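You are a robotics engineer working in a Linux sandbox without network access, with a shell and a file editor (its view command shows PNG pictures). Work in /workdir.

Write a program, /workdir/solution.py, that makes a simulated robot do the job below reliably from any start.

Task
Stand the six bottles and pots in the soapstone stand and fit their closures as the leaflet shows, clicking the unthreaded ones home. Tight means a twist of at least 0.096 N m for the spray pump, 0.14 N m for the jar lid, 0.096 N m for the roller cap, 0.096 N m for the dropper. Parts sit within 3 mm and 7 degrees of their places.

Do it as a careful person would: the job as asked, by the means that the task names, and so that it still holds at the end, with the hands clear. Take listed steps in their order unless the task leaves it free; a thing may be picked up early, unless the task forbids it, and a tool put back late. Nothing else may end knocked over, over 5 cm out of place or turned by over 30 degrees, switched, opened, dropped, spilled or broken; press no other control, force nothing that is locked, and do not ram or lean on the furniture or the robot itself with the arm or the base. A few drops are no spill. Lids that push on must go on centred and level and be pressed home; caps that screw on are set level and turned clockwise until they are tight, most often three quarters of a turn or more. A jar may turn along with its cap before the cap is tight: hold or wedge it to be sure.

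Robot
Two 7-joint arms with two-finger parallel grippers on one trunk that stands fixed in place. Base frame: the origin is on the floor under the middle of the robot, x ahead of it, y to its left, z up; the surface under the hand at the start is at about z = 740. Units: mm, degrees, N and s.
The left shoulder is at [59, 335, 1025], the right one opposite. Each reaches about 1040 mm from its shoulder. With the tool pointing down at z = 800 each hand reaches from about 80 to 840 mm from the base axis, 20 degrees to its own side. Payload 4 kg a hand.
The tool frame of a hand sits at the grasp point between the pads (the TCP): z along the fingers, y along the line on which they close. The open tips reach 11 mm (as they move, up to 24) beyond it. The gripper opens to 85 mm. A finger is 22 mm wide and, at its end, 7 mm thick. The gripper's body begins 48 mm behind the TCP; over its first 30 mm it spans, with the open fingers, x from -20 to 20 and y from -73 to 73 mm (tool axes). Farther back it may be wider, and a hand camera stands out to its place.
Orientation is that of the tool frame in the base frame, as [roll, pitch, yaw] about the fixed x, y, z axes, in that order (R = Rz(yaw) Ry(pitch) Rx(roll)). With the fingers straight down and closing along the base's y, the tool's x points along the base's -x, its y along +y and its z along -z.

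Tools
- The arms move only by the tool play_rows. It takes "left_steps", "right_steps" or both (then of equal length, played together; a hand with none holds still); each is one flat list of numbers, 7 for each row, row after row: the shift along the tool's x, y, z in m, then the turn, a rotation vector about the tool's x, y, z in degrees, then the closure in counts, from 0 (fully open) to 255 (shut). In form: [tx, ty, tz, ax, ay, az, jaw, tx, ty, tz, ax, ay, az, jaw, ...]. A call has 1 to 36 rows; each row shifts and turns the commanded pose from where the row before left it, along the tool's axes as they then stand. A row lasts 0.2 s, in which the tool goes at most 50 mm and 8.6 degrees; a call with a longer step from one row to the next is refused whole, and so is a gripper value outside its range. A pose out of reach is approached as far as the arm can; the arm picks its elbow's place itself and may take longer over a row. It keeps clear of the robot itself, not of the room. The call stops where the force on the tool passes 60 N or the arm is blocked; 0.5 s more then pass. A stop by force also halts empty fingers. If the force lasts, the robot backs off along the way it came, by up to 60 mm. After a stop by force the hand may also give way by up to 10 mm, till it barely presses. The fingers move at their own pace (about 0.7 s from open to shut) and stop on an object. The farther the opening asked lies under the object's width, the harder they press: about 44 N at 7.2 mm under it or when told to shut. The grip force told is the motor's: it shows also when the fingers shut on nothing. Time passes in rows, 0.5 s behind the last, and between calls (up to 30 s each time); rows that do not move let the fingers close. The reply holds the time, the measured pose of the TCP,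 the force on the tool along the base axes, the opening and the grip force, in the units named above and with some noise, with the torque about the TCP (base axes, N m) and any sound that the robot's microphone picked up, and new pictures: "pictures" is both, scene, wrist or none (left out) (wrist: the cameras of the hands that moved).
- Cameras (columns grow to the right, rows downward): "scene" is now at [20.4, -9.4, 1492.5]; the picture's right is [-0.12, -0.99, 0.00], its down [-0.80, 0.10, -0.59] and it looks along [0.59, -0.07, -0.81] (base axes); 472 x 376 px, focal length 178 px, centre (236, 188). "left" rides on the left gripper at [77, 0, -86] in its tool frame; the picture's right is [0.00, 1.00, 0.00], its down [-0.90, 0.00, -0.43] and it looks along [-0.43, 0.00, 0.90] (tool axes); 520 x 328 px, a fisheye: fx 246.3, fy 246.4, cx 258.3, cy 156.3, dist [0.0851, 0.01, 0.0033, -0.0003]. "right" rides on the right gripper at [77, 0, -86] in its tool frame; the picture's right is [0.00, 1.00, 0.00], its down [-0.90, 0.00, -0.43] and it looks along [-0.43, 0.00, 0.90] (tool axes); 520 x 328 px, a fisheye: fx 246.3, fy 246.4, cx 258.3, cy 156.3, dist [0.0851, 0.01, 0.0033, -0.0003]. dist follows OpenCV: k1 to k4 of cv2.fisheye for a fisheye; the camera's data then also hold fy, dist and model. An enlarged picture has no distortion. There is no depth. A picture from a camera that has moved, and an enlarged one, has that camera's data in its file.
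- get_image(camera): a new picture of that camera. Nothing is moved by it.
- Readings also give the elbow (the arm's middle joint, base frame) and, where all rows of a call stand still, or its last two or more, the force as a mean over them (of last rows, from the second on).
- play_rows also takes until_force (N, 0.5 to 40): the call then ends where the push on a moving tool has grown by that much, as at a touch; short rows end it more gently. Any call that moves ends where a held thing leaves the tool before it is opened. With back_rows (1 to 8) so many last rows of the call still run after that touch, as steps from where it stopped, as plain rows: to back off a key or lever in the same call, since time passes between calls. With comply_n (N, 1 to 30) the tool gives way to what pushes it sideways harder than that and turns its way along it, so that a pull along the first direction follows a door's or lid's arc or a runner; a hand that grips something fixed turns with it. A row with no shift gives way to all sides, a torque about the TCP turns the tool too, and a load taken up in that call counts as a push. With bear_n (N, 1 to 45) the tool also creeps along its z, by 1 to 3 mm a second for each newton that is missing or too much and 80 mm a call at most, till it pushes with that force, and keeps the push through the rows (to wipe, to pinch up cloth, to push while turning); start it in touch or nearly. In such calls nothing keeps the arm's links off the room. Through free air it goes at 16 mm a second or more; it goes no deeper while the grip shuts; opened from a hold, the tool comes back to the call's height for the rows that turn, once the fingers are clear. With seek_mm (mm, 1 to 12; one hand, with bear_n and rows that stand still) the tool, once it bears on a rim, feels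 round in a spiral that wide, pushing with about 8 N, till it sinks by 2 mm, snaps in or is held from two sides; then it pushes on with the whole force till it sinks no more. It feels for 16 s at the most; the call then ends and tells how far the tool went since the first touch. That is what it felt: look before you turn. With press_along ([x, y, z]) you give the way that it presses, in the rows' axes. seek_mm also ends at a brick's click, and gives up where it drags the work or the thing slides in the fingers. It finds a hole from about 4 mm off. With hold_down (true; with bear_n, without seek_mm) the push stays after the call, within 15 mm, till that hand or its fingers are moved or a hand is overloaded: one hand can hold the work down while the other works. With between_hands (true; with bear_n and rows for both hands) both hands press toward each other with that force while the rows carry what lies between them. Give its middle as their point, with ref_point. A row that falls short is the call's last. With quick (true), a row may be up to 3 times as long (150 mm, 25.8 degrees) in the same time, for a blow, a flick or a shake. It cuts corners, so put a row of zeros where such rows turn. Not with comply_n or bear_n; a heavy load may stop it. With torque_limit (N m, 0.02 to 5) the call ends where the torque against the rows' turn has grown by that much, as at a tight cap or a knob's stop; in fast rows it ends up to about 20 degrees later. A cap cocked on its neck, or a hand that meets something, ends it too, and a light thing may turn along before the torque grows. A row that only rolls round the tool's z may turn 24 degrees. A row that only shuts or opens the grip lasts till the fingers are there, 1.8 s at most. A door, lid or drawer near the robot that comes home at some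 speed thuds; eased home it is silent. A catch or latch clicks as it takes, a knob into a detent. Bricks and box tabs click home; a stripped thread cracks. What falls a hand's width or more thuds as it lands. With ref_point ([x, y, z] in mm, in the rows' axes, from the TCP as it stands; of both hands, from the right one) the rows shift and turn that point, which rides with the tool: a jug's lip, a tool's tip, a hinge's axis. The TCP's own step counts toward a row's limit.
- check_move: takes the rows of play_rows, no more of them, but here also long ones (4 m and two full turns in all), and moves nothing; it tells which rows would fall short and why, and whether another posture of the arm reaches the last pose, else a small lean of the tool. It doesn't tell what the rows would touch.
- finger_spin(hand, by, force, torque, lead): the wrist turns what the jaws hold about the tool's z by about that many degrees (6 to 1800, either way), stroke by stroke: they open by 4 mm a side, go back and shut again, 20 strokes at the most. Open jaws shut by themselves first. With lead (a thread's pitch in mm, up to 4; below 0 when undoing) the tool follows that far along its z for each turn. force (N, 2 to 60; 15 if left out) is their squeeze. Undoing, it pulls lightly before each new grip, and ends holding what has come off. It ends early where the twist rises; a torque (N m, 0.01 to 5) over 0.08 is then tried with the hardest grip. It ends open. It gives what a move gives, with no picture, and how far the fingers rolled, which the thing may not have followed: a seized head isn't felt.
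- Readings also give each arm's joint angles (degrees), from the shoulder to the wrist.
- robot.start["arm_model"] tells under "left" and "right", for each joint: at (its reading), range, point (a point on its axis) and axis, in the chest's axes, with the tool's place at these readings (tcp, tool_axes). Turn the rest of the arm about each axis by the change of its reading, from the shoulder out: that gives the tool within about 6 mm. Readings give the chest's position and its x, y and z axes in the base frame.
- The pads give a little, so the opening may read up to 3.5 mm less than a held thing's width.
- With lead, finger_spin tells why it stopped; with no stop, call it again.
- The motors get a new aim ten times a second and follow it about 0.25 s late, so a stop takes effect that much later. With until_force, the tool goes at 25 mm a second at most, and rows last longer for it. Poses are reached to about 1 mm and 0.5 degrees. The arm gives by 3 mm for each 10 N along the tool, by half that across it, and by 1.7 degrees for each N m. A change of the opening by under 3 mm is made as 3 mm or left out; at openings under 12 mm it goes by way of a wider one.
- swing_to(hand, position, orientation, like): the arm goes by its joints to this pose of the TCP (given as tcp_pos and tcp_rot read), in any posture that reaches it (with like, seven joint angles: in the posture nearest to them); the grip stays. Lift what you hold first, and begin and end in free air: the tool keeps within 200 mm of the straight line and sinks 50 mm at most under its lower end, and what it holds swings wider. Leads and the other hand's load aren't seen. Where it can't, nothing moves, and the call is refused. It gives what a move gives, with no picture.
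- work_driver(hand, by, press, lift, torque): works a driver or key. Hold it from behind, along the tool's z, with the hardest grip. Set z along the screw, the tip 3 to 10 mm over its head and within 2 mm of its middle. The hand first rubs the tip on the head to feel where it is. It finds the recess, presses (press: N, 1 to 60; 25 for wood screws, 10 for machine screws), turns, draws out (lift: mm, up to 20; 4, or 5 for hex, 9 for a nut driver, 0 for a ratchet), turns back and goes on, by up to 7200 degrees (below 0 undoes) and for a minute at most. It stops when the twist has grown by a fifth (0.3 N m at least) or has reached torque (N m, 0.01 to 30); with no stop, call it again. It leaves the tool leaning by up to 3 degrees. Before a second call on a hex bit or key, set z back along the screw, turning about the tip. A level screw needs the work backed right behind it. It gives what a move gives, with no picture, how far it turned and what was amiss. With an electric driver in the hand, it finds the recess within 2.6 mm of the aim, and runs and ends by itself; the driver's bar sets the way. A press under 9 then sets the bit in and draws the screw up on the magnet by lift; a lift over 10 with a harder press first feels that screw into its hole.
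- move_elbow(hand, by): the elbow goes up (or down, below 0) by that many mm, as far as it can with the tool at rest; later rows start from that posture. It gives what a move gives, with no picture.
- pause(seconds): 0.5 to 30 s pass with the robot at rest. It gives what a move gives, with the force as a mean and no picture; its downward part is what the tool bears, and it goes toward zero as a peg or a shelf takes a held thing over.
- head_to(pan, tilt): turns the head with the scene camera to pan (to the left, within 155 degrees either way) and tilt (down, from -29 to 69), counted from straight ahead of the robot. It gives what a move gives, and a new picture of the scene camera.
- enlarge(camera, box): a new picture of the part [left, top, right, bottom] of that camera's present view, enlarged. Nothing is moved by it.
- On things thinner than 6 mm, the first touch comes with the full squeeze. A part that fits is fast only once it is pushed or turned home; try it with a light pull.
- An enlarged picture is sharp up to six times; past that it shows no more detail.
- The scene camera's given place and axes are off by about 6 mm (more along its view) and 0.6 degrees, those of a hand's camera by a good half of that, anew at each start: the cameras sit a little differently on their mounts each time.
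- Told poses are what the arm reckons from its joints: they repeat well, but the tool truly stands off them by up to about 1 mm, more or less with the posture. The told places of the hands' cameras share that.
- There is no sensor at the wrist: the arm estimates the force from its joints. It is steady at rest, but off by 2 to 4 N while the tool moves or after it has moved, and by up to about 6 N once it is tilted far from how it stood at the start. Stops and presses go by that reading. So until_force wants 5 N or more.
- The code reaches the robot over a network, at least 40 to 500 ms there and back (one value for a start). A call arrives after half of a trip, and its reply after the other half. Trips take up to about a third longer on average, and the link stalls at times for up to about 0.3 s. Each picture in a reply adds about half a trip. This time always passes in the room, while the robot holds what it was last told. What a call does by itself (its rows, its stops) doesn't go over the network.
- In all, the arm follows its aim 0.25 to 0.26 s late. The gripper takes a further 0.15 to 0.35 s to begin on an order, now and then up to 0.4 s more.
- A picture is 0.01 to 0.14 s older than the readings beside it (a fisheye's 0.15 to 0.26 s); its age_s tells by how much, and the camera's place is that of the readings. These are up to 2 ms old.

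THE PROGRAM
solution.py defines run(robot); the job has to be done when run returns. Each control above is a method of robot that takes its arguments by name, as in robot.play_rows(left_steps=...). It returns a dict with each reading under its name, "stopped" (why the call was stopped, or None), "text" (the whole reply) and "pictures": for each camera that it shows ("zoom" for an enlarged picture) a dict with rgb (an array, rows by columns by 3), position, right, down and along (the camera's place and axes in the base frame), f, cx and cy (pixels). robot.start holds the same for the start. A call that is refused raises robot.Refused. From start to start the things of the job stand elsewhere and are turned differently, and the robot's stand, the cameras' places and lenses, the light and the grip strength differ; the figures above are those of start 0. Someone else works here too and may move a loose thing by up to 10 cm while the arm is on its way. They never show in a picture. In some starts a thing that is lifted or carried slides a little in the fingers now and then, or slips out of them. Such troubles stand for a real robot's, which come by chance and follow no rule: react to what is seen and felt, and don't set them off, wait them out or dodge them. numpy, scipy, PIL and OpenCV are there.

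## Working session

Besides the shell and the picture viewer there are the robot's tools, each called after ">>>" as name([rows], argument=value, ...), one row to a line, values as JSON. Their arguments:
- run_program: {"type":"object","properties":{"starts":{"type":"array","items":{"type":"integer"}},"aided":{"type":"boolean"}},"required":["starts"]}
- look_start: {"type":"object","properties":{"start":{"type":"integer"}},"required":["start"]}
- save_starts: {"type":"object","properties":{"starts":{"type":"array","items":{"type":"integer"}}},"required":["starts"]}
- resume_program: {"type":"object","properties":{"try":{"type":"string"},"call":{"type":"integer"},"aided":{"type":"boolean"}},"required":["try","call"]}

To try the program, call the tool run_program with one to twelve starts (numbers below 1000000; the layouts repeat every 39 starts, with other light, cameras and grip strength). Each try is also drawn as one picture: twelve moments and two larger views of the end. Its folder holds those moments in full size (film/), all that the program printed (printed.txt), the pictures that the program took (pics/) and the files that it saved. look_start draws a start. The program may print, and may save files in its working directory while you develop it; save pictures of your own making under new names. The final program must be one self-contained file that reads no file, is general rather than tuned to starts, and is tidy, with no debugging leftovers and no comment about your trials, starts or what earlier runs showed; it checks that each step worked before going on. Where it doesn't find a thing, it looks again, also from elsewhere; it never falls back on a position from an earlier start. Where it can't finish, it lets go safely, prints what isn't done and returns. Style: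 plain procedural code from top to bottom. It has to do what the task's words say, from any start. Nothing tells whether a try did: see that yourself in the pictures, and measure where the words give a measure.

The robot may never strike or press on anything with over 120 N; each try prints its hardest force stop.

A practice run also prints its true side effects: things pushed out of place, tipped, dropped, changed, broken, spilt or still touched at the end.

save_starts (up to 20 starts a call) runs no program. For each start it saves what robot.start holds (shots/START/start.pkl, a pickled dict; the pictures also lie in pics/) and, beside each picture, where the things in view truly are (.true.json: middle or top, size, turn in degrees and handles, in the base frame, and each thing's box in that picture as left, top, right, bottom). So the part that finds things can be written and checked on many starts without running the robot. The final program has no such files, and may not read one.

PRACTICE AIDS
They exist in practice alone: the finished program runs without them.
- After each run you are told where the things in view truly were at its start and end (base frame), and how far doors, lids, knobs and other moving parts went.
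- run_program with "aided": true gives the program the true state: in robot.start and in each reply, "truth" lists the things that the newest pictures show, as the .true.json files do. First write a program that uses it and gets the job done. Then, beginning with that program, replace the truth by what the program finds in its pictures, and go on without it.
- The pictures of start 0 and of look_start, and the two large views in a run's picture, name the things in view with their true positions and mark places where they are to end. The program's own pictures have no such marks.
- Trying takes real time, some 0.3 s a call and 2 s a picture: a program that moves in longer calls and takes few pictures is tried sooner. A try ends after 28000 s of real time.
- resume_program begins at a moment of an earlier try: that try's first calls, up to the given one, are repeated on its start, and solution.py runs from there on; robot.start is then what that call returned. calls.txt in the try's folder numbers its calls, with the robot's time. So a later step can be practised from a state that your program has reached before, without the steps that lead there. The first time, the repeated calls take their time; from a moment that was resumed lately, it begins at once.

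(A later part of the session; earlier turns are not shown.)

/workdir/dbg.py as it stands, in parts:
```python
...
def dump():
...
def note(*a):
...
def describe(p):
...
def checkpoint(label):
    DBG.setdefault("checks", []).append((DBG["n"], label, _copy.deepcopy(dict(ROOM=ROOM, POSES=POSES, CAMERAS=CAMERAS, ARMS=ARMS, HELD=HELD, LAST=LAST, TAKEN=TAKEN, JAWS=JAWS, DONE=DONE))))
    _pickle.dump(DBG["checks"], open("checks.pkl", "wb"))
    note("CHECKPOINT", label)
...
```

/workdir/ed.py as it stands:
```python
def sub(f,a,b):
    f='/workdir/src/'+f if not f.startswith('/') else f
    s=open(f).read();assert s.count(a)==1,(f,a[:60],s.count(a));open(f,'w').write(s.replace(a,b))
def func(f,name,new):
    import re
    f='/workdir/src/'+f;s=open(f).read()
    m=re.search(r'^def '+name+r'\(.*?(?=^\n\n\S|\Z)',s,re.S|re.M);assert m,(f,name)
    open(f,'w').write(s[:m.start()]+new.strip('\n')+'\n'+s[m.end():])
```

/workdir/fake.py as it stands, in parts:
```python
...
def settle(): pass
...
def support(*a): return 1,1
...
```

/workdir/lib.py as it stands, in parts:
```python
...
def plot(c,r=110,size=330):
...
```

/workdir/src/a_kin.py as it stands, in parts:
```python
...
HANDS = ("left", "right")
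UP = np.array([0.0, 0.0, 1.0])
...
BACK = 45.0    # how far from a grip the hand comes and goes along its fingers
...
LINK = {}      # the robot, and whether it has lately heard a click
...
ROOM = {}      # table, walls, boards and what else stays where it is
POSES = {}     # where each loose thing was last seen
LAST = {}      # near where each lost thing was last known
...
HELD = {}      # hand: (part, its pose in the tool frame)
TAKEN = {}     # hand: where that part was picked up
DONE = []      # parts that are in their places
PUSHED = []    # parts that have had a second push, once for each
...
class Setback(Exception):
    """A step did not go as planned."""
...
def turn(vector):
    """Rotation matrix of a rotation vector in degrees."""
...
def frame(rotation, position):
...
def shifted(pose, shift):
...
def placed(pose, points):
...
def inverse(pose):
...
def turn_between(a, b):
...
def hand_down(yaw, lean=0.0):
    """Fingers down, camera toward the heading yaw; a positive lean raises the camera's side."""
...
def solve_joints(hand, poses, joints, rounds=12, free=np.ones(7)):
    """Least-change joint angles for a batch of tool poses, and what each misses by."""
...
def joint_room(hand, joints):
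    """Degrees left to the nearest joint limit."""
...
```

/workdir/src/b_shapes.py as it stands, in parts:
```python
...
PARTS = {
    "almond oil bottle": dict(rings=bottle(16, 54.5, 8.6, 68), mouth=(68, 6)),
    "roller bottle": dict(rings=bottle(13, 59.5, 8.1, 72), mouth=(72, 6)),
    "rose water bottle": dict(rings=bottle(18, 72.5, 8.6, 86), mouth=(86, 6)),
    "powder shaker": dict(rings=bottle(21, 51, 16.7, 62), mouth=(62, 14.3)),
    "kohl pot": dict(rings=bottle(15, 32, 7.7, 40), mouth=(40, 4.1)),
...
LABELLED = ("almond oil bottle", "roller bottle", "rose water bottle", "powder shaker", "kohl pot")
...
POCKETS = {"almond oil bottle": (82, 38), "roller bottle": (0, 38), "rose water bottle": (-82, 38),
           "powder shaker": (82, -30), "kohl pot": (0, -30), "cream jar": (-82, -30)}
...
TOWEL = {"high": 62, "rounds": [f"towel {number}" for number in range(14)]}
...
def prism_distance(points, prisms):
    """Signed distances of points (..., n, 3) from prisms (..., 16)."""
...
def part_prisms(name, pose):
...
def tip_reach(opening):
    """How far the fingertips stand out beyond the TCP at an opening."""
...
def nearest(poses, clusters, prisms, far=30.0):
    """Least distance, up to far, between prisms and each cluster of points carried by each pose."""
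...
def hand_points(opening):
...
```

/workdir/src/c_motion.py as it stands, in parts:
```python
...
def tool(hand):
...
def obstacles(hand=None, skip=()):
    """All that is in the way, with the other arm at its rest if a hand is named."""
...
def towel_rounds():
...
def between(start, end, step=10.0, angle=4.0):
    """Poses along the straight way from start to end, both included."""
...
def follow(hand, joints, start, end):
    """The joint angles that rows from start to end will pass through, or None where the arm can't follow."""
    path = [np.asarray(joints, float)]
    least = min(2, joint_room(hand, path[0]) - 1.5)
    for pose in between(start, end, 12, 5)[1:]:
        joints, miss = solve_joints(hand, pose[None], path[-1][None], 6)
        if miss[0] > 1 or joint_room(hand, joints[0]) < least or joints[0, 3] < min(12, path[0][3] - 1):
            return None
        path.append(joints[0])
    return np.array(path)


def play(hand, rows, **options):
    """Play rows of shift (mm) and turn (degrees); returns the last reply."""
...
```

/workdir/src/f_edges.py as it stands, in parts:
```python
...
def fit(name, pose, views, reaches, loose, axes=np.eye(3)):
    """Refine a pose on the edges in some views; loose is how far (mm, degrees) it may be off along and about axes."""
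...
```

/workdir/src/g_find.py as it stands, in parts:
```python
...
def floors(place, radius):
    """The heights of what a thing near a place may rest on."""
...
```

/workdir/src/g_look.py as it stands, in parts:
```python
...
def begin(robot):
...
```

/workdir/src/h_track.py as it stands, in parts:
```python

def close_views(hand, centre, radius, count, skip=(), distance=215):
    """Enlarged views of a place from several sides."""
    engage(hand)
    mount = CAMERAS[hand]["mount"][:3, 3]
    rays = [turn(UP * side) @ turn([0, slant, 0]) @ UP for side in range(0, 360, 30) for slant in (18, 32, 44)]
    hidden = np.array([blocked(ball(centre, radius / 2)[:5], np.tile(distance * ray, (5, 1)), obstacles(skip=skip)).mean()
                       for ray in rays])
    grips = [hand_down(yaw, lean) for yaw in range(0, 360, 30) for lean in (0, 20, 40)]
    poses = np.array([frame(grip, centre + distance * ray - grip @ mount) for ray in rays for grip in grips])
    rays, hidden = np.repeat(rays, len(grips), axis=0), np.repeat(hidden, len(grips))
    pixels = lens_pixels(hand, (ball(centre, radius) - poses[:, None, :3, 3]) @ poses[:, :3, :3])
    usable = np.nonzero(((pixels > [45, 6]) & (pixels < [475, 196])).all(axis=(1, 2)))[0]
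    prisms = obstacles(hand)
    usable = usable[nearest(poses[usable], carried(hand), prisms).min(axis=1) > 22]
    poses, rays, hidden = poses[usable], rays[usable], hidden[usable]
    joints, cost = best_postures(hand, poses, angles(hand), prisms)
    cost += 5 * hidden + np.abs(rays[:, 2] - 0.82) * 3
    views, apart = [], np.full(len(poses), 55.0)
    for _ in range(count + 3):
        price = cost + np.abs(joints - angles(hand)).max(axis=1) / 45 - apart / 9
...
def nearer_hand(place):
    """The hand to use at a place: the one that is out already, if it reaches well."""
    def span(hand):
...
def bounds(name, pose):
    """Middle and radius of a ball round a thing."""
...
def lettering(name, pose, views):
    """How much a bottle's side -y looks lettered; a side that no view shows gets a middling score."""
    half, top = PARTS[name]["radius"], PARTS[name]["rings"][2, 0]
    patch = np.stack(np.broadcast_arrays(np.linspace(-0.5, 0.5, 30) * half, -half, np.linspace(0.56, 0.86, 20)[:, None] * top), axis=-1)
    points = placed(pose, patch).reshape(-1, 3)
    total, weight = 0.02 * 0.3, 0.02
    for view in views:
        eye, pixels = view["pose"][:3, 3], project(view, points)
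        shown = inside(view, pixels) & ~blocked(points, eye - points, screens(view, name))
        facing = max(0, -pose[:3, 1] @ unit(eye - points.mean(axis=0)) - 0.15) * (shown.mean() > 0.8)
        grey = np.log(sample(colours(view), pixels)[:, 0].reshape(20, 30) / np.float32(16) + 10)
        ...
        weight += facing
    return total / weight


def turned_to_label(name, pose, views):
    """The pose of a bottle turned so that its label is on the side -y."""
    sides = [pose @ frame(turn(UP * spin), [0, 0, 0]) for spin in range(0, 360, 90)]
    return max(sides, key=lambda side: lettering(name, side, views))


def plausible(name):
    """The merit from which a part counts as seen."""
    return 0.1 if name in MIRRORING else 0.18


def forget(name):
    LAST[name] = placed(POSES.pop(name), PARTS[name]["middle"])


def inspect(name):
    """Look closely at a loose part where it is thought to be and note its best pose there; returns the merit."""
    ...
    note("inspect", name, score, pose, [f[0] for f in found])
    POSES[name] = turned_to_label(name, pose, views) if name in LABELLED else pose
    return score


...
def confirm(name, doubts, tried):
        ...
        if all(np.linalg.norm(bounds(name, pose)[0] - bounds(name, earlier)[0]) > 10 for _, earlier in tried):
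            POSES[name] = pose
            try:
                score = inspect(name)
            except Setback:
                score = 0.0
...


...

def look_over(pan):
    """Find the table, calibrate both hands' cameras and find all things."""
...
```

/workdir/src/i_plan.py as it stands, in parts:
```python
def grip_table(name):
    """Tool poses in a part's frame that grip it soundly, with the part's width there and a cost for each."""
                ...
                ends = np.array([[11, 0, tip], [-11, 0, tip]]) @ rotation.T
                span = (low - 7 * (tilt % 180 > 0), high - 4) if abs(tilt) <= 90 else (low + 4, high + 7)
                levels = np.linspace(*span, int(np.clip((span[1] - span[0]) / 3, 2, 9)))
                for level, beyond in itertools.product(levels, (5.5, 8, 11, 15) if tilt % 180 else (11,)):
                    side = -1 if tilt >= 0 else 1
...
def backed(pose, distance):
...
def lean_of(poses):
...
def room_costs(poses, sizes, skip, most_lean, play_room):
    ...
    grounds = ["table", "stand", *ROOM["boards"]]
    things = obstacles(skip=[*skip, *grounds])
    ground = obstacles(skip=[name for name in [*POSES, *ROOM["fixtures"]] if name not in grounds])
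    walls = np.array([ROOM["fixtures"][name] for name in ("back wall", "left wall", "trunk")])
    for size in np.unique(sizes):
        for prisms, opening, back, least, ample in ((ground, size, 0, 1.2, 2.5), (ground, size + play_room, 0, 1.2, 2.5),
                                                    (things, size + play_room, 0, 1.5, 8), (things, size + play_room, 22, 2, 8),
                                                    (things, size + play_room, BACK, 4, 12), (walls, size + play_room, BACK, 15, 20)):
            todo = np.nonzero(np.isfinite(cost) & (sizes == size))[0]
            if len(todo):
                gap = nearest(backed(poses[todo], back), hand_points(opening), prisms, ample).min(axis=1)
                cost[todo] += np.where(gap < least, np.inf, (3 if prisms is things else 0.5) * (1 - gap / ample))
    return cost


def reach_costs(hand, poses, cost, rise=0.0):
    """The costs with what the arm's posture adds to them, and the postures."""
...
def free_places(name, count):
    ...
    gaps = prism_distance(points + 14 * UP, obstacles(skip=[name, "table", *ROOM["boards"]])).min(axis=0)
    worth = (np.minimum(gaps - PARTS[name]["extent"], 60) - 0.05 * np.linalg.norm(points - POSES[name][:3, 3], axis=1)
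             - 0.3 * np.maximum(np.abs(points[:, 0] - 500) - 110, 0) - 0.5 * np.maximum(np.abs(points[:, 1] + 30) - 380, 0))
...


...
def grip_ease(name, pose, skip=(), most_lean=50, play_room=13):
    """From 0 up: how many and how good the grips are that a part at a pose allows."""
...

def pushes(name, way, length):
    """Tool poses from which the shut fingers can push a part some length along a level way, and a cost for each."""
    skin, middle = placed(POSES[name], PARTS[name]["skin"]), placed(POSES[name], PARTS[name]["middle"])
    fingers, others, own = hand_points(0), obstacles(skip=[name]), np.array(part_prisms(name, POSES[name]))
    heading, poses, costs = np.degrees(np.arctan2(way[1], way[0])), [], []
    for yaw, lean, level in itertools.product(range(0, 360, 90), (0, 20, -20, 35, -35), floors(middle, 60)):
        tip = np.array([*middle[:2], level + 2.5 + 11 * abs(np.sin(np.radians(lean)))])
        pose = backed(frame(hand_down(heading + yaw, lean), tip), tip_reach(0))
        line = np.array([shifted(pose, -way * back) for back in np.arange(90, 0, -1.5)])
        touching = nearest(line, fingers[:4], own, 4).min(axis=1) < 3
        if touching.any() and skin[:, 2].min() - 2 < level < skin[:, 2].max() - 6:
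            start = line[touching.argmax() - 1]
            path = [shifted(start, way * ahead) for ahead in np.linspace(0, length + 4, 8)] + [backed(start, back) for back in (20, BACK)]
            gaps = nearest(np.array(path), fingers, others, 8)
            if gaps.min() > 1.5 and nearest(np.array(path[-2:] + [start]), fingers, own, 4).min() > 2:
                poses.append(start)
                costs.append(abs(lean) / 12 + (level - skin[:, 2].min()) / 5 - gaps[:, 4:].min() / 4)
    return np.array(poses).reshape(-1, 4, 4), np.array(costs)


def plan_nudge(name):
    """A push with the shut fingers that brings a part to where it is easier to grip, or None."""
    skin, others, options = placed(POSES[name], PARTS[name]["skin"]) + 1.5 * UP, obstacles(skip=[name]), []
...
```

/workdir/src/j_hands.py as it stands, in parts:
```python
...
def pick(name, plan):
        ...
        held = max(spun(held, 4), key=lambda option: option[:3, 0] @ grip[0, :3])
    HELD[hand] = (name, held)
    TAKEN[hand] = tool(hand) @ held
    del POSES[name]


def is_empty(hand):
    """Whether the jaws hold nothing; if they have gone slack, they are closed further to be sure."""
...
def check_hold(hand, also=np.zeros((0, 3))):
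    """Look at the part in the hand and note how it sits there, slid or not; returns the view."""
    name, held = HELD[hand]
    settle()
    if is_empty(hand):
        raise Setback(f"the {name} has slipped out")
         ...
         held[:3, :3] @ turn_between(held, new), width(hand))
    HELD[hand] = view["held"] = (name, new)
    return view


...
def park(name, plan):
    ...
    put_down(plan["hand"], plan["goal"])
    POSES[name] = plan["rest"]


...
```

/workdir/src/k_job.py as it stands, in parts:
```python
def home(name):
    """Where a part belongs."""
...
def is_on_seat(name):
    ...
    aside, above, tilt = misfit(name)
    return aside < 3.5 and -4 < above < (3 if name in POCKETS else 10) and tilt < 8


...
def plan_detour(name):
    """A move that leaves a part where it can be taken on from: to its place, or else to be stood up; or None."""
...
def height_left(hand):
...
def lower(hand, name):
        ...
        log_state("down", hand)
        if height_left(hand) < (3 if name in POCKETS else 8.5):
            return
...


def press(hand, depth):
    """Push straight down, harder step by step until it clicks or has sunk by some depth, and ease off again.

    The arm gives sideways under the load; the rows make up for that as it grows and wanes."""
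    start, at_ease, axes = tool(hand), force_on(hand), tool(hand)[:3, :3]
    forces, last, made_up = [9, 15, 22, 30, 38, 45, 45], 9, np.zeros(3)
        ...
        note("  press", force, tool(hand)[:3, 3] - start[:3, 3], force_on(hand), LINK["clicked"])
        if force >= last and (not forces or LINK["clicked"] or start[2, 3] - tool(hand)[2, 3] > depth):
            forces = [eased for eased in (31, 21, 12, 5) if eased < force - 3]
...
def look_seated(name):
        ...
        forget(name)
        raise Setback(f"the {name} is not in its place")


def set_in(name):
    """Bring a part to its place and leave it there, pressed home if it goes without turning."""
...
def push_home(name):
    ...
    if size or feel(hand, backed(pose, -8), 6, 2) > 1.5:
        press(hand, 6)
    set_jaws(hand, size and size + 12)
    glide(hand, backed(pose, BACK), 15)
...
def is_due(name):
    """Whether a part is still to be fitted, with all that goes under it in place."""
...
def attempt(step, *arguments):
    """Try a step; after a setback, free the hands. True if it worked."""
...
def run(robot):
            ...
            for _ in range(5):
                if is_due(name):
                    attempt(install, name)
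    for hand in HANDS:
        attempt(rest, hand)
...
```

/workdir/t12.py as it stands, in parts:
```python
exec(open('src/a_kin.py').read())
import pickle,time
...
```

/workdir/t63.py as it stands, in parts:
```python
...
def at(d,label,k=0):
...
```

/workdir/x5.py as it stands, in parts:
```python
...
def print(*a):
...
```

```bash
cd /workdir && cat > e70.py <<'E'
exec(open('ed.py').read())
# towel
sub('i_plan.py','''    things = obstacles(skip=[*skip, *grounds])
''','''    things = obstacles(skip=[*skip, *grounds, *TOWEL["rounds"]])
''')
sub('i_plan.py','''        for prisms, opening, back, least, ample in ((ground, size, 0, 1.2, 2.5), (ground, size + play_room, 0, 1.2, 2.5),
                                                    (things, size + play_room, 0, 1.5, 8), (things, size + play_room, 22, 2, 8),
                                                    (things, size + play_room, BACK, 4, 12), (walls, size + play_room, BACK, 15, 20)):
            todo = np.nonzero(np.isfinite(cost) & (sizes == size))[0]
            if len(todo):
                gap = nearest(backed(poses[todo], back), hand_points(opening), prisms, ample).min(axis=1)
                cost[todo] += np.where(gap < least, np.inf, (3 if prisms is things else 0.5) * (1 - gap / ample))
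''','''        wide = size + play_room
        for prisms, opening, back, least, ample, weight in (
                (ground, size, 0, 1.2, 2.5, 0.5), (ground, wide, 0, 1.2, 2.5, 0.5), (things, wide, 0, 1.5, 8, 3),
                (things, wide, 22, 2, 8, 3), (things, wide, BACK, 4, 12, 3), (walls, wide, BACK, 15, 20, 0.5),
                (towel_rounds(), wide, 0, -25, 5, 1.5)):
            todo = np.nonzero(np.isfinite(cost) & (sizes == size))[0]
            if len(todo):
                gap = nearest(backed(poses[todo], back), hand_points(opening), prisms, ample).min(axis=1)
                cost[todo] += np.where(gap < least, np.inf, weight * (1 - gap / ample))
''')
sub('i_plan.py','(5.5, 8, 11, 15) if tilt % 180','(4.3, 5.5, 8, 11, 15) if tilt % 180')
sub('i_plan.py','''    worth = (np.minimum(gaps''','''    for lost in set(LAST) - set(POSES):
        gaps = np.minimum(gaps, np.linalg.norm(points - LAST[lost], axis=1) - 40)
    worth = (np.minimum(gaps''')
sub('k_job.py','''            POSES[name] = plan["rest"]
            onward''','''            POSES[name] = shifted(plan["rest"], -0.7 * UP)
            onward''')
# singular glides
sub('c_motion.py','''    for pose in between(start, end, 12, 5)[1:]:
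        joints, miss = solve_joints(hand, pose[None], path[-1][None], 6)
        if miss[0] > 1 or joint_room(hand, joints[0]) < least or joints[0, 3] < min(12, path[0][3] - 1):
            return None
''','''    poses = between(start, end, 12, 5)
    fastest = 4.5 + np.linalg.norm(turn_between(poses[0], poses[1]))
    for pose in poses[1:]:
        joints, miss = solve_joints(hand, pose[None], path[-1][None], 6)
        if miss[0] > 1 or joint_room(hand, joints[0]) < least or joints[0, 3] < min(12, path[0][3] - 1) \\
                or abs(joints[0, 4] - path[-1][4]) > fastest:
            return None
''')
# labels
sub('h_track.py','''def close_views(hand, centre, radius, count, skip=(), distance=215):
    """Enlarged views of a place from several sides."""''','''def close_views(hand, centre, radius, count, skip=(), distance=215, facing=UP):
    """Enlarged views of a place from several directions, all more or less toward a given one."""''')
sub('h_track.py','''((pixels > [45, 6]) & (pixels < [475, 196])).all(axis=(1, 2)))[0]''','''((pixels > [45, 6]) & (pixels < [475, 196])).all(axis=(1, 2)) & (rays @ facing > 0.35))[0]''')
sub('h_track.py','''    """How much a bottle's side -y looks lettered; a side that no view shows gets a middling score."""''','''    """How much a bottle's side -y looks lettered; not a number if the views hardly show it."""''')
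sub('h_track.py','''    total, weight = 0.02 * 0.3, 0.02
''','''    total = weight = 0.0
''')
sub('h_track.py','''    return total / weight
''','''    return total / weight if weight > 0.08 else np.nan
''')
func('h_track.py','turned_to_label','''
def turned_to_label(name, pose, views):
    """The pose of a standing bottle, turned so that its label is on the side -y; unseen sides are looked at if need be."""
    sides = [pose @ frame(turn(UP * spin), [0, 0, 0]) for spin in range(0, 360, 90)]
    centre, radius = bounds(name, pose)
    scores = [lettering(name, side, views) for side in sides]
    for k, facing in enumerate(-side[:3, 1] for side in sides):
        if np.isnan(scores[k]) and np.nan_to_num(scores).max() < 0.42:
            try:
                views = views + close_views(nearer_hand(centre), centre, radius + 12, 2, [name, "stand"], facing=facing)
            except Setback:
                continue
            scores = [lettering(name, side, views) for side in sides]
    note("label", name, np.array(scores))
    return sides[np.nan_to_num(scores, nan=0.38).argmax()]
''')
sub('h_track.py','''    POSES[name] = turned_to_label(name, pose, views) if name in LABELLED else pose
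''','''    POSES[name] = pose
    if name in LABELLED and score > plausible(name) and pose[2, 2] > 0.9:
        POSES[name] = turned_to_label(name, pose, views)
''')
sub('k_job.py','''    return aside < 3.5 and -4 < above < (3 if name in POCKETS else 10) and tilt < 8
''','''    facing = name not in LABELLED or POSES[name][:3, 1] @ home(name)[:3, 1] > 0.9
    return aside < 3.5 and -4 < above < (3 if name in POCKETS else 10) and tilt < 8 and facing
''')
sub('k_job.py','''        raise Setback(f"the {name} is not in its place")
''','''        raise Setback(f"the {name} is not in its place")
    if name in LABELLED:
        POSES[name] = turned_to_label(name, POSES[name], views)
''')
sub('k_job.py','if height_left(hand) < (3 if name in POCKETS else 8.5):','if height_left(hand) < (5.5 if name in POCKETS else 8.5):')
# anchored hold
sub('a_kin.py','''TAKEN = {} ''','''GRIPPED = {}   # hand: that pose when the jaws closed on the part, or after it last slid
TAKEN = {} ''')
sub('j_hands.py','''    HELD[hand] = (name, held)
    TAKEN[hand] = tool(hand) @ held
''','''    HELD[hand], GRIPPED[hand], TAKEN[hand] = (name, held), held, tool(hand) @ held
''')
sub('j_hands.py','''    name, held = HELD[hand]
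    settle()
    if is_empty(hand):''','''    name, held = HELD[hand][0], GRIPPED[hand]
    settle()
    if is_empty(hand):''')
sub('j_hands.py','''    HELD[hand] = view["held"] = (name, new)
''','''    if np.linalg.norm(placed(new, PARTS[name]["middle"]) - placed(held, PARTS[name]["middle"])) > 1.8:
        GRIPPED[hand] = new
    HELD[hand] = view["held"] = (name, new)
''')
sub('/workdir/dbg.py','TAKEN=TAKEN,','TAKEN=TAKEN, GRIPPED=GRIPPED,')
# harder second push
sub('k_job.py','''def press(hand, depth):
    """Push straight down, harder step by step until it clicks or has sunk by some depth, and ease off again.
''','''def press(hand, depth, more=0.0):
    """Push straight down, harder step by step until it clicks or has sunk by some depth, and ease off again.
''')
sub('k_job.py','''    The arm gives sideways under the load; the rows make up for that as it grows and wanes."""''','''    The arm gives sideways under the load; the rows make up for that as it grows and wanes.
    Where the hardest push is not enough, the hand is sent down by some more."""''')
sub('k_job.py','''        if force >= last and (not forces''','''        if more and force == last == 45 and not LINK["clicked"]:
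            play(hand, [[*-axes[2] * more / 2, 0, 0, 0]] * 2 + [np.zeros(6)] * 2)
        if force >= last and (not forces''')
sub('k_job.py','''        press(hand, 6)
''','''        press(hand, 6, 2.5 * (PUSHED.count(name) > 1))
''')
E
python e70.py && grep -h " hold " runs/021_start{0,5,8,12}/notes.txt | awk '{$1="";$2="";$3="";print}' | cut -c1-120 | sed -n 1,50p
```

```text
   hold almond oil bottle 0.40 0.40 [ 0.32 -0.07 0.18] [-0.02 0.05 -0. ] 32.00
   hold almond oil bottle 0.32 0.32 [ 1.02 -0.03 1.11] [-0.04 -0.86 -0.01] 32.00
   hold roller bottle 0.55 0.55 [ 0.13 0.12 -0.85] [ 0.09 -0.28 0.21] 26.00
   hold roller bottle 0.49 0.49 [ 0.05 0.03 -0.25] [0.03 0.32 0.03] 26.00
   hold roller bottle 0.58 0.58 [-0.18 0.33 0.94] [-0.16 -0.36 0.19] 26.00
   hold roller bottle 0.54 0.54 [ 0.06 -0.09 -0.1 ] [-0. 0.32 0.01] 26.00
   hold roller bottle 0.39 0.39 [-0.34 -0.21 -0.24] [-0.21 -0.11 0.01] 26.00
   hold roller bottle 0.45 0.45 [ 0.21 -0.01 0.09] [-0.01 0.04 0.01] 26.00
   hold rose water bottle 0.41 0.41 [-0.28 -0.02 -0.33] [ 0.02 -0.48 -0.04] 35.90
   hold rose water bottle 0.40 0.40 [-0.39 -0.12 -0.32] [ 0.04 -0.85 -0.11] 35.90
   hold rose water bottle 0.19 0.19 [ 1.99 0.06 -0.15] [-0.03 2.64 -0.02] 17.70
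   hold rose water bottle 0.12 0.36 [-1.2 0.07 6.39] [-0.02 -3.91 -0.01] 17.70
   hold rose water bottle 0.38 0.38 [0.25 0.17 0.53] [0.14 0.06 0.02] 35.90
   hold rose water bottle 0.35 0.35 [ 0.15 -0.13 0.4 ] [ 0.05 -0.69 0.01] 35.90
   hold powder shaker 0.48 0.48 [ 0.41 -0.08 0.58] [-0.02 0.06 0.01] 42.10
   hold powder shaker 0.59 0.59 [-0.94 -0.07 0.27] [-0.03 -0.6 -0.01] 42.10
   hold kohl pot 0.40 0.40 [-0.04 0.03 -0.21] [ 0.02 -0.1 -0.02] 29.90
   hold kohl pot -0.05 0.28 [ 0.05 -0.25 4.27] [-0.1 -0.26 -0. ] 29.90
   hold cream jar 0.72 0.72 [-0.12 0. 0.57] [0.08 0.16 0.02] 48.10
   hold cream jar 0.75 0.75 [ 0.33 0.17 -0.04] [ 0.07 -0.09 0.03] 48.10
   hold cream jar 0.72 0.72 [-0.41 0.14 -0.18] [ 0.03 -0.62 0. ] 41.10
   hold cream jar 0.67 0.67 [-0.43 0.23 0.4 ] [-0.01 -0.07 0.03] 41.10
   hold spray pump 0.57 0.57 [0.04 0.19 0.46] [ 0. -0.03 0.08] 26.00
   hold spray pump 0.46 0.46 [-0.28 -0.52 0.62] [0. 0.35 0.1 ] 26.00
   hold spray pump 0.54 0.54 [-0.19 0.11 0.3 ] [-0. 0.26 -0. ] 26.00
   hold spray nozzle 0.37 0.37 [-0.36 -0.27 -0.38] [ 0. 0.17 -0. ] 14.80
   hold spray nozzle 0.35 0.35 [0.29 0.25 0.1 ] [ 0.01 0.15 -0. ] 14.80
   hold spray cap 0.60 0.60 [ 0.53 -0.65 0.06] [ 0.07 -0.26 0.01] 25.50
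   hold spray cap 0.60 0.60 [-0.22 0.31 -0.32] [ 0.01 -0.06 0. ] 25.50
   hold roller ball insert 0.26 0.32 [-1.83 -0.15 4.05] [ 0.02 -0.11 -0.01] 14.00
   hold roller ball insert 0.36 0.36 [-0.4 0.09 -0.11] [-0.01 -0.05 0.01] 14.00
   hold roller cap 0.37 0.37 [ 0.64 0.18 -0.01] [ 0.05 -0.17 0.04] 23.90
   hold roller cap 0.52 0.52 [-0.29 -0.28 -0.41] [-0.08 0.3 -0.07] 23.70
   hold roller cap 0.28 0.28 [-0.18 -0.21 -0.92] [ 0.03 0.4 -0. ] 23.90
   hold roller cap 0.30 0.30 [ 0.31 -0.26 -0.46] [ 0.03 0. -0. ] 23.90
   hold dropper 0.47 0.47 [ 0.44 0.02 -0.05] [-0. 0.19 -0. ] 24.70
   hold dropper 0.48 0.48 [ 0.05 -0.21 -0.17] [0.01 0.04 0.05] 24.70
   hold dropper 0.45 0.45 [-0.1 0.09 -0.23] [ 0.02 -0.04 0.07] 24.70
   hold inner disc 0.51 0.51 [-0. 0.24 -0.32] [ 0.02 -0.47 0. ] 12.00
   hold inner disc 0.60 0.60 [ 0.57 -0.19 -0.05] [-0.02 0.07 -0. ] 12.00
   hold jar lid 0.55 0.55 [0.55 0.03 0.06] [-0.06 -0.29 -0. ] 49.90
   hold jar lid 0.57 0.57 [-0.06 -0.53 -0.44] [-0.01 -0.01 0. ] 49.90
   hold kohl stick 0.56 0.56 [-0.02 -0.01 0. ] [-0.01 -0.15 0.02] 14.80
   hold kohl stick 0.50 0.50 [ 0.31 -0.14 0.18] [-0.06 -0.17 0.17] 14.80
   hold kohl stick 0.50 0.50 [0.31 0.12 0.25] [-0.18 -0.21 0.1 ] 14.30
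   hold kohl stick 0.46 0.46 [-0.14 -0.42 -0.13] [-0.02 -0.12 0.01] 14.30
   hold kohl stick 0.48 0.48 [0.2 0.3 0.01] [-0.15 0.12 0.08] 14.30
   hold sifter 0.64 0.64 [ 0.25 -0.1 0.47] [-0.03 0.11 -0. ] 33.50
   hold sifter 0.58 0.58 [ 0.14 -0.02 -0.07] [ 0.01 -0.29 0. ] 33.50
   hold shaker cap 0.63 0.63 [ 0.14 -0.12 -0.08] [ 0.02 -0.02 -0. ] 42.10
```

```bash
cd /workdir && cat > t67.py <<'E'
exec(open('t63.py').read().split("if sys.argv[0]=='t63.py'")[0])
at('021_start20','begin spray nozzle',1);n='spray nozzle'
print(POSES[n],ROOM['leaflet'],ROOM['boards'])
Image.fromarray(plot(POSES[n][:3,3],120,500)).save('/tmp/p.png')
skin, others = placed(POSES[n], PARTS[n]["skin"]) + 1.5 * UP, obstacles(skip=[n])
for heading in range(0,360,20):
    way = turn(UP * heading)[:, 0]
    gaps = [prism_distance(skin + way * ahead, others).min() for ahead in np.linspace(0, 27, 12)]
    P,c=pushes(n,way,22)
    print(heading,np.round([gaps[0],min(gaps)],1),len(P),[np.isfinite(reach_costs(h,P,c)[0]).sum() for h in HANDS] if len(P) else '')
E
python t67.py; grep -n "def hand_down" -A6 src/*.py; grep -n "def note_leaflet" -A12 src/e_room.py
```

```text
[[  0.     0.     1.   821.01]
 [ -0.     1.    -0.   193.69]
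 [ -1.    -0.     0.   747.34]
 [  0.     0.     0.     1.  ]] [[  1.    -0.     0.   836.02]
 [  0.     1.     0.   -63.26]
 [ -0.    -0.     1.   740.07]
 [  0.     0.     0.     1.  ]] {0: array([[  1.  ,   0.01,  -0.  , 667.94],
       [ -0.01,   1.  ,  -0.  , 232.91],
       [  0.  ,   0.  ,   1.  , 749.96],
       [  0.  ,   0.  ,   0.  ,   1.  ]]), 1: array([[   1.  ,   -0.  ,    0.  ,  662.83],
       [   0.  ,    1.  ,    0.  , -362.32],
       [  -0.  ,   -0.  ,    1.  ,  749.87],
       [   0.  ,    0.  ,    0.  ,    1.  ]])}
0 [1.3 1.3] 0 
20 [1.3 1.3] 0 
40 [1.3 1.3] 0 
60 [1.3 1.3] 0 
80 [1.3 1.3] 0 
100 [ 1.3 -1.6] 0 
120 [ 1.3 -4.9] 0 
140 [ 1.3 -4.9] 4 [np.int64(0), np.int64(0)]
160 [ 1.3 -4.9] 3 [np.int64(0), np.int64(0)]
180 [ 1.3 -4.9] 1 [np.int64(0), np.int64(0)]
200 [ 1.3 -4.9] 0 
220 [ 1.3 -4.9] 2 [np.int64(0), np.int64(0)]
240 [ 1.3 -4.9] 2 [np.int64(0), np.int64(0)]
260 [ 1.3 -1.3] 0 
280 [1.3 1.3] 0 
300 [1.3 1.3] 0 
320 [1.3 1.3] 0 
340 [1.3 1.3] 0 
src/a_kin.py:72:def hand_down(yaw, lean=0.0):
src/a_kin.py-73-    """Fingers down, camera toward the heading yaw; a positive lean raises the camera's side."""
src/a_kin.py-74-    return turn([0, 0, yaw]) @ turn([0, -lean, 0]) @ np.diag([1.0, -1.0, -1.0])
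src/a_kin.py-75-
src/a_kin.py-76-
src/a_kin.py-77-def learn_arms(start):
src/a_kin.py-78-    chest = np.array(start["chest position"], float)
24:def note_leaflet(foot, margin):
25-    ROOM["leaflet"] = foot
26-    face = foot @ frame(turn([0, LEAFLET["lean"], 0]), [0, 0, 0]) @ frame(np.eye(3), [60, 0, 0])
27-    ROOM["fixtures"]["leaflet"] = prism(face, 60 + margin, LEAFLET["half"] + margin, -30, LEAFLET["high"])
28-
29-
30-def find_room(views):
31-    """Find the table's top between the walls, the leaflet and the boards."""
32-    step, top = 4, ROOM["top"]
33-    picture, places = table_picture(views, top, step)
34-    shade = tint(cv2.GaussianBlur(picture, (0, 0), 0.8))
35-    x, y = places[..., 0], places[..., 1]
36-    wood_tint = np.median(shade[(np.abs(x - 350) < 70) & (np.abs(y) < 250)], axis=0)
```

View /tmp/p.png

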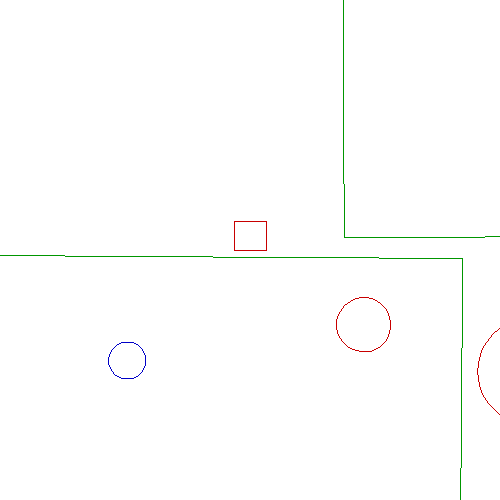

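```bash
cd /workdir && cat > e71.py <<'E'
exec(open('ed.py').read())
sub('i_plan.py','span = (low - 7 * (tilt % 180 > 0), high - 4) if abs(tilt) <= 90 else (low + 4, high + 7)','span = (low - 11 * (tilt % 180 > 0), high - 4) if abs(tilt) <= 90 else (low + 4, high + 11)')
sub('i_plan.py','int(np.clip((span[1] - span[0]) / 3, 2, 9))','int(np.clip((span[1] - span[0]) / 3, 2, 10))')
func('i_plan.py','pushes','''
def pushes(name, way, length):
    """Tool poses from which the shut fingers can push a part some length along a level way, and a cost for each."""
    skin, middle = placed(POSES[name], PARTS[name]["skin"]), placed(POSES[name], PARTS[name]["middle"])
    fingers, others, own = hand_points(0), obstacles(skip=[name]), np.array(part_prisms(name, POSES[name]))
    heading, poses, costs = np.degrees(np.arctan2(way[1], way[0])), [], []
    levels = [level for level in floors(middle, 60) if skin[:, 2].min() - 2 < level < skin[:, 2].max() - 6]
    for yaw, lean, level in itertools.product(range(0, 360, 90), (0, 20, -20, 35, -35), levels):
        tip = np.array([*middle[:2], level + 2.5 + 11 * abs(np.sin(np.radians(lean)))])
        pose = backed(frame(hand_down(heading + yaw, lean), tip), tip_reach(0))
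        for aside in (0, 6, -6) if yaw % 180 else (0,):
            line = np.array([shifted(pose, aside * np.cross(UP, way) - back * way) for back in np.arange(90, 0, -1.5)])
            touching = nearest(line, fingers[:4], own, 4).min(axis=1) < 3
            start = line[touching.argmax() - 1]
            path = [shifted(start, way * ahead) for ahead in np.linspace(0, length + 4, 8)] + [backed(start, back) for back in (20, BACK)]
            gaps = nearest(np.array(path), fingers, others, 8)
            if touching.any() and gaps.min() > 1.5 and nearest(np.array(path[-2:] + [start]), fingers, own, 4).min() > 2:
                poses.append(start)
                costs.append(abs(lean) / 12 + abs(aside) / 4 + (level - skin[:, 2].min()) / 5 - gaps[:, 4:].min() / 4)
                break
    return np.array(poses).reshape(-1, 4, 4), np.array(costs)
''')
E
python e71.py; cat >> t67.py <<'E'
t=time.time();print(grip_ease(n,POSES[n],(),65,7),len(grip_table(n)[0]));p=plan_detour(n);print(time.time()-t,p and describe(p))
t=time.time();p=plan_nudge(n);print(time.time()-t,p and (p['push'],lean_of(p['start'])))
E
python t67.py | tail -20
```

```text
20 [1.3 1.3] 0 
40 [1.3 1.3] 0 
60 [1.3 1.3] 0 
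80 [1.3 1.3] 0 
100 [ 1.3 -1.6] 2 [np.int64(2), np.int64(0)]
120 [ 1.3 -4.9] 0 
140 [ 1.3 -4.9] 6 [np.int64(0), np.int64(0)]
160 [ 1.3 -4.9] 4 [np.int64(0), np.int64(0)]
180 [ 1.3 -4.9] 1 [np.int64(0), np.int64(0)]
200 [ 1.3 -4.9] 0 
220 [ 1.3 -4.9] 4 [np.int64(1), np.int64(0)]
240 [ 1.3 -4.9] 4 [np.int64(1), np.int64(0)]
260 [ 1.3 -1.3] 5 [np.int64(3), np.int64(0)]
280 [1.3 1.3] 0 
300 [1.3 1.3] 0 
320 [1.3 1.3] 0 
340 [1.3 1.3] 0 
1.2077458841315714 436
4.517288684844971 l c7 w15 pl13 20>20 z13
4.557918071746826 (array([ -3.82, -21.67,   0.  ]), np.float64(19.999999999999975))
```

```bash
cd /workdir && for d in runs/021_*; do echo "$d: $(grep -h 'SETBACK' $d/notes.txt | cut -d' ' -f2,5- | cut -c1-70 | tr '\n' ';' | cut -c1-330)"; done; grep -h "hunt" runs/021_*/notes.txt | cut -c1-90 | head -30
```

```text
runs/021_start0: 
runs/021_start12: 1492s roller cap the roller cap is not where it was;
runs/021_start15: 563s cream jar the left hand did not get there: stopped in row 3 (left;1031s roller ball insert the left hand did not get there: stopped in r;
runs/021_start20: 452s roller bottle the roller bottle does not go in;1018s spray nozzle there is no way to grip the spray nozzle;1036s spray nozzle there is no way to grip the spray nozzle;1060s spray nozzle there is no way to grip the spray nozzle;1500s roller cap the roller cap is nowhere to be seen;1784s roller cap the roller cap is nowhere t
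runs/021_start22: 
runs/021_start23: 
runs/021_start24: 554s roller bottle the roller bottle is not where it was;2532s roller cap the roller cap is nowhere to be seen;3105s roller cap the roller cap is nowhere to be seen;3692s roller cap the roller cap is nowhere to be seen;4326s kohl stick the right hand did not get there: stopped in row 3 (r;
runs/021_start25: 
runs/021_start3: 608s kohl pot the kohl pot is not where it was;1703s roller cap the roller cap is nowhere to be seen;2029s roller cap the roller cap is nowhere to be seen;2375s roller cap the roller cap is nowhere to be seen;2641s inner disc the left hand did not get there: None;2699s inner disc the left hand did not get there: None;2756s inner
runs/021_start4: 2423s kohl stick there is no way to grip the kohl stick;
runs/021_start5: 
runs/021_start8: 
415 587s v127 hunt cream jar None <[638.7 190.5 750. ] t0.2> ()
481 680s v146 hunt spray pump None <[571.1 186.5 764.1] t90.1> ()
860 1283s v269 hunt roller cap 35 None (<[942.  545.4 751.8] t90.0>)
960 1385s v315 hunt roller cap -35 None (<[802.2 167.  746.4] t89.4>)
1072 1500s v367 hunt roller cap 0 None ()
1167 1590s v413 hunt roller cap 35 None ()
1254 1672s v455 hunt roller cap -35 None (<[802.3 166.2 745.9] t90.1>)
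1368 1784s v507 hunt roller cap 0 None ()
1464 1870s v553 hunt roller cap 35 None (<[940.6 545.1 751.8] t90.0>)
1566 1973s v599 hunt roller cap -35 None (<[802.  166.1 747.5] t89.2>)
1679 2090s v651 hunt roller cap 0 None ()
640 1066s v174 hunt roller ball insert None <[498.9 399.9 750.2] t100.1> ()
320 603s v132 hunt roller bottle None <[366.  413.5 753.3] t90.0> ()
978 1980s v274 hunt roller cap None None (<[604.1 330.9 749.9] t0.0> <[666.  143.5 779.8] 
1117 2196s v334 hunt roller cap 35 None (<[604.  330.5 749.6] t0.0>)
1205 2330s v376 hunt roller cap -35 None (<[775.3 179.9 751.7] t90.0> <[743.6 360.9 761.7]
1335 2532s v432 hunt roller cap 0 None (<[603.4 330.5 749.7] t0.0>)
1352 2574s v437 hunt roller cap None None (<[603.9 330.7 750.2] t0.0> <[462.5 347.2 761.7]
1488 2779s v497 hunt roller cap 35 <[604.1 330.8 749.7] t0.0> ()
1574 2906s v539 hunt roller cap -35 None (<[748.2 269.7 747.6] t89.3> <[775.3 180.4 751.8]
1700 3105s v595 hunt roller cap 0 None (<[603.8 330.6 749.8] t0.0>)
1716 3147s v600 hunt roller cap None None (<[604.  330.8 750. ] t0.0> <[666.1 143.4 779.8]
1854 3360s v660 hunt roller cap 35 <[603.9 330.6 749.7] t0.0> ()
1941 3492s v702 hunt roller cap -35 None (<[775.3 188.9 751.8] t90.0> <[743.9 362.  761.7]
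2069 3692s v758 hunt roller cap 0 None (<[603.7 330.5 749.7] t0.0>)
2348 4358s v809 hunt kohl stick None <[ 605.5 -340.4  757.1] t90.0> ()
428 650s v131 hunt kohl pot None <[ 539.1 -328.4  750.1] t0.1> ()
846 1376s v218 hunt roller cap None None (<[500.8 101.5 750.2] t0.0>)
953 1482s v268 hunt roller cap 35 None (<[500.4 101.  750.3] t0.0> <[794.4  20.4 751.7] t9
1051 1586s v314 hunt roller cap -35 <[499.6 100.6 750.1] t0.0> ()
```

```bash
cd /workdir && grep -h 'SETBACK' runs/021_start{15,24}/notes.txt | grep "get there" | cut -c1-260; grep -h "" runs/021_start24/notes.txt | awk '$1>2320 && $1<2400' | cut -c1-170 | head -20
```

```text
397 563s v122 SETBACK cream jar the left hand did not get there: stopped in row 3 (left hand): the held thing left the tool; the commanded pose is now the measured one
669 1031s v184 SETBACK roller ball insert the left hand did not get there: stopped in row 3 (left hand): the arm was blocked (upper arm on something outside); the commanded pose is now the measured one
2331 4326s v804 SETBACK kohl stick the right hand did not get there: stopped in row 3 (right hand): the held thing left the tool; the commanded pose is now the measured one
2321 4303s v802 inspect kohl stick 0.52 <[ 682.  -302.8  759. ] t93.2> (0.52 0.52)
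2321 4303s v802 plan kohl stick None r c5.4 w14 pl13 pick3 put0 tipz32
2325 4315s v803 last look kohl stick 0.49 [0.31 0.46 0.01] [-0.1  -0.02  0.  ]
2326 4319s v803 arrive [ 0.61  0.15 -0.57] [-0.41 -0.07  0.13]
2327 4320s v803 grip kohl stick 14.40 14.90 41.50 (-2.10 -0.90 2.60)
2330 4324s v804 hold kohl stick 0.55 0.55 [-0.32 -0.52 -0.11] [0.   0.51 0.06] 14.90
2331 4326s v804 SETBACK kohl stick the right hand did not get there: stopped in row 3 (right hand): the held thing left the tool; the commanded pose is now the measured o
2331 4326s v804 PRINT Setback: the right hand did not get there: stopped in row 3 (right hand): the held thing left the tool; the commanded pose is now the measured one.
2333 4332s v804 CHECKPOINT begin kohl stick
2348 4358s v809 hunt kohl stick None <[ 605.5 -340.4  757.1] t90.0> ()
2362 4386s v813 inspect kohl stick 0.43 <[ 605.6 -339.8  756.7] t90.1> (0.43 0.43)
2362 4386s v813 plan kohl stick r c11.4 w14 pl13 pick50 put40 tipz32 None
2367 4396s v814 last look kohl stick 0.54 [-0.47 -0.08  0.05] [ 0.11 -0.02 -0.  ]
2368 4400s v814 arrive [-0.03 -0.45  0.18] [-0.24 -0.18  0.03]
2369 4402s v814 grip kohl stick 14.40 14.30 41.30 (-1.60 -2.90 1.70)
2372 4404s v815 hold kohl stick 0.44 0.44 [ 0.16 -0.02  0.16] [-0.37  0.13  0.31] 14.30
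2380 4428s v816 hold kohl stick 0.41 0.41 [-0.34  0.01 -0.19] [-0.09  0.12  0.08] 14.30
2380 4428s v816 seat kohl stick (0.73 0.66) [-0.04 -0.07 -0.  ] [ 0. -0. -0.]
2384 4434s v817 hold kohl stick 0.41 0.41 [-0.   -0.25  0.05] [-0.03  0.08  0.02] 14.30
2384 4434s v817 seat kohl stick (0.74 0.63) [ 0.25 -0.16  0.01] [ 0.   -0.    0.01]
```

```bash
cd /workdir && cat > e72.py <<'E'
exec(open('ed.py').read())
sub('h_track.py','''def look_over(pan):''','''def check_stand():
    """See that the stand is where it was; if it isn't, look for it nearby and note that all in it has moved along."""
    def sought(pose, shown):
        pose = fit("stand", pose, shown, (14, 9, 5, 2.5, 1.2), (15, 15, 0.2, 0.02, 0.02, 8))
        return support("stand", pose, shown)[0], pose

    was = POSES["stand"]
    views = close_views(nearer_hand(was[:3, 3]), was[:3, 3], 135, 3, ["stand", *DONE], 400)
    note("stand", support("stand", was, views), sought(was, views))
    if support("stand", was, views)[0] < 0.3:
        seeds = [was @ frame(turn(UP * spin), [x, y, 0]) for x, y, spin in itertools.product(*[range(-100, 101, 20)] * 2, (0, -12, 12))]
        likely = sorted((sought(pose, views[:1]) for pose in seeds), key=lambda pair: -pair[0])[:12]
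        score, pose = max((sought(pose, views) for _, pose in likely), key=lambda pair: pair[0])
        note("stand moved", score, pose, was)
        if score > 0.45:
            POSES.update({name: pose @ inverse(was) @ POSES[name] for name in ["stand", *DONE]})


def look_over(pan):''')
sub('k_job.py','''                if is_due(name):
                    attempt(install, name)
''','''                if is_due(name) and not attempt(install, name):
                    attempt(check_stand)
''')
E
python e72.py; cat res.sh mk.sh; grep CHECKPOINT runs/021_start0/notes.txt | tail -4
```

```text
#!/bin/bash
# res.sh RUN LABEL xfile : build solution.py with the checkpoint state embedded
cd /workdir && python3 - "$1" "$2" <<'PY'
import pickle,sys,base64
C=[c for c in pickle.load(open(f'runs/{sys.argv[1]}/checks.pkl','rb')) if c[1]==sys.argv[2] or str(c[0])==sys.argv[2]][0]
open('/tmp/blob.py','w').write(f'\nBLOB = {base64.b64encode(pickle.dumps(C[2]))!r}\n');print('n',C[0],C[1])
PY
./mk.sh /tmp/blob.py $3
#!/bin/sh
cd /workdir && cat src/[a-x]_*.py dbg.py "$@" > solution.py && python3 -m py_compile solution.py
1259 2251s v283 CHECKPOINT begin sifter
1286 2297s v290 CHECKPOINT down sifter
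1308 2324s v293 CHECKPOINT begin shaker cap
1345 2390s v300 CHECKPOINT down shaker cap
```

```bash
cd /workdir && cat > x6.py <<'E'
def run(robot):
    begin(robot)
    check_stand()
    true = POSES["stand"].copy()
    for shift, spin in (([63, -52, 0], 7), ([-31, 88, 0], -14)):
        move = frame(np.eye(3), true[:3, 3] + shift) @ frame(turn(UP * spin), [0, 0, 0]) @ frame(np.eye(3), -true[:3, 3])
        POSES.update({name: move @ POSES[name] for name in ["stand", *DONE]})
        t = _time.process_time()
        check_stand()
        note("err", POSES["stand"][:3, 3] - true[:3, 3], turn_between(true, POSES["stand"]), _time.process_time() - t)
    dump()
E
./res.sh 021_start0 "begin shaker cap" x6.py
```

```text
n 1308 begin shaker cap
```

>>> resume_program(try="021_start0", call=1308)

```text
start 0: the program crashed; ended at 2321 s after 0 calls; force stops 0; side effects: none; picture: runs/022_start0/film.png
truly, at the start (base frame, mm): soapstone stand middle [531.0, -63.0, 751.0], turned -3.0 degrees; rose water bottle middle [810.0, 201.0, 758.0], turned 101.0 degrees; roller bottle middle [411.0, 208.0, 753.0], turned 146.0 degrees; almond oil bottle middle [736.0, -512.0, 784.0], turned -90.0 degrees; cream jar middle [586.0, 332.0, 766.0], turned -44.0 degrees; kohl pot middle [653.0, -353.0, 770.0], turned -108.0 degrees; powder shaker middle [497.0, -544.0, 781.0], turned 42.0 degrees; inner disc middle [630.0, 140.0, 757.0], turned 76.0 degrees; spray pump middle [658.0, 337.0, 752.0], turned -75.0 degrees; spray nozzle middle [557.0, 127.0, 757.0], turned -4.0 degrees; spray cap middle [567.0, 75.0, 763.0], turned 165.0 degrees; jar lid middle [711.0, -145.0, 752.0], turned 129.0 degrees; roller ball insert middle [474.0, 271.0, 758.0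], turned -108.0 degrees; roller cap middle [472.0, 102.0, 762.0], turned 174.0 degrees; dropper middle [607.0, -616.0, 753.0], turned 106.0 degrees; sifter middle [446.0, -478.0, 747.0], turned -147.0 degrees
truly, at the end (base frame, mm): soapstone stand middle [531.0, -63.0, 751.0], turned -3.0 degrees; rose water bottle middle [451.0, -21.0, 793.0], turned -2.0 degrees; roller bottle middle [533.0, -26.0, 786.0], turned -4.0 degrees; almond oil bottle middle [615.0, -31.0, 784.0], turned -3.0 degrees; cream jar middle [447.0, -90.0, 767.0], turned -92.0 degrees; kohl pot middle [529.0, -94.0, 770.0], turned -2.0 degrees; powder shaker middle [611.0, -98.0, 781.0], turned -3.0 degrees; inner disc middle [447.0, -90.0, 787.0], turned 38.0 degrees; spray pump middle [451.0, -21.0, 808.0], turned 123.0 degrees; spray nozzle middle [451.0, -21.0, 855.0], turned 113.0 degrees; spray cap middle [451.0, -21.0, 853.0], turned 147.0 degrees; jar lid middle [447.0, -90.0, 787.0], turned 50.0 degrees; roller ball insert middle [533.0, -26.0, 826.0], turned -32.0 degrees; roller cap middle [533.0, -26.0, 826.0], turned -67.0 degrees; dropper middle [615.0, -31.0, 804.0], turned -169.0 degrees; sifter middle [611.0, -98.0, 813.0], turned 14.0 degrees
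Traceback (most recent call last):
  File "solution.py", line 2509, in run
    begin(robot)
    ~~~~~^^^^^^^
  File "solution.py", line 1462, in begin
    learn_cameras(robot.start)
    ~~~~~~~~~~~~~^^^^^^^^^^^^^
  File "solution.py", line 677, in learn_cameras
    picture = start["pictures"][hand]
              ~~~~~~~~~~~~~~~~~^^^^^^
KeyError: 'left'
```

```bash
cd /workdir && grep -n "^def \|^_" x5.py | head -20 && ./res.sh 021_start0 "begin shaker cap" "x5.py x6.py" && grep -c "def begin" solution.py
```

```text
1:_install, _run, _begin, _look_over = install, run, begin, look_over
2:def install(name):
16:def look_over(pan):
20:def begin(robot):
22:def print(*a):
24:def run(robot):
31:_look_seated, _due5 = look_seated, is_due
32:def look_seated(name):
37:def is_due(name):
n 1308 begin shaker cap
2
```

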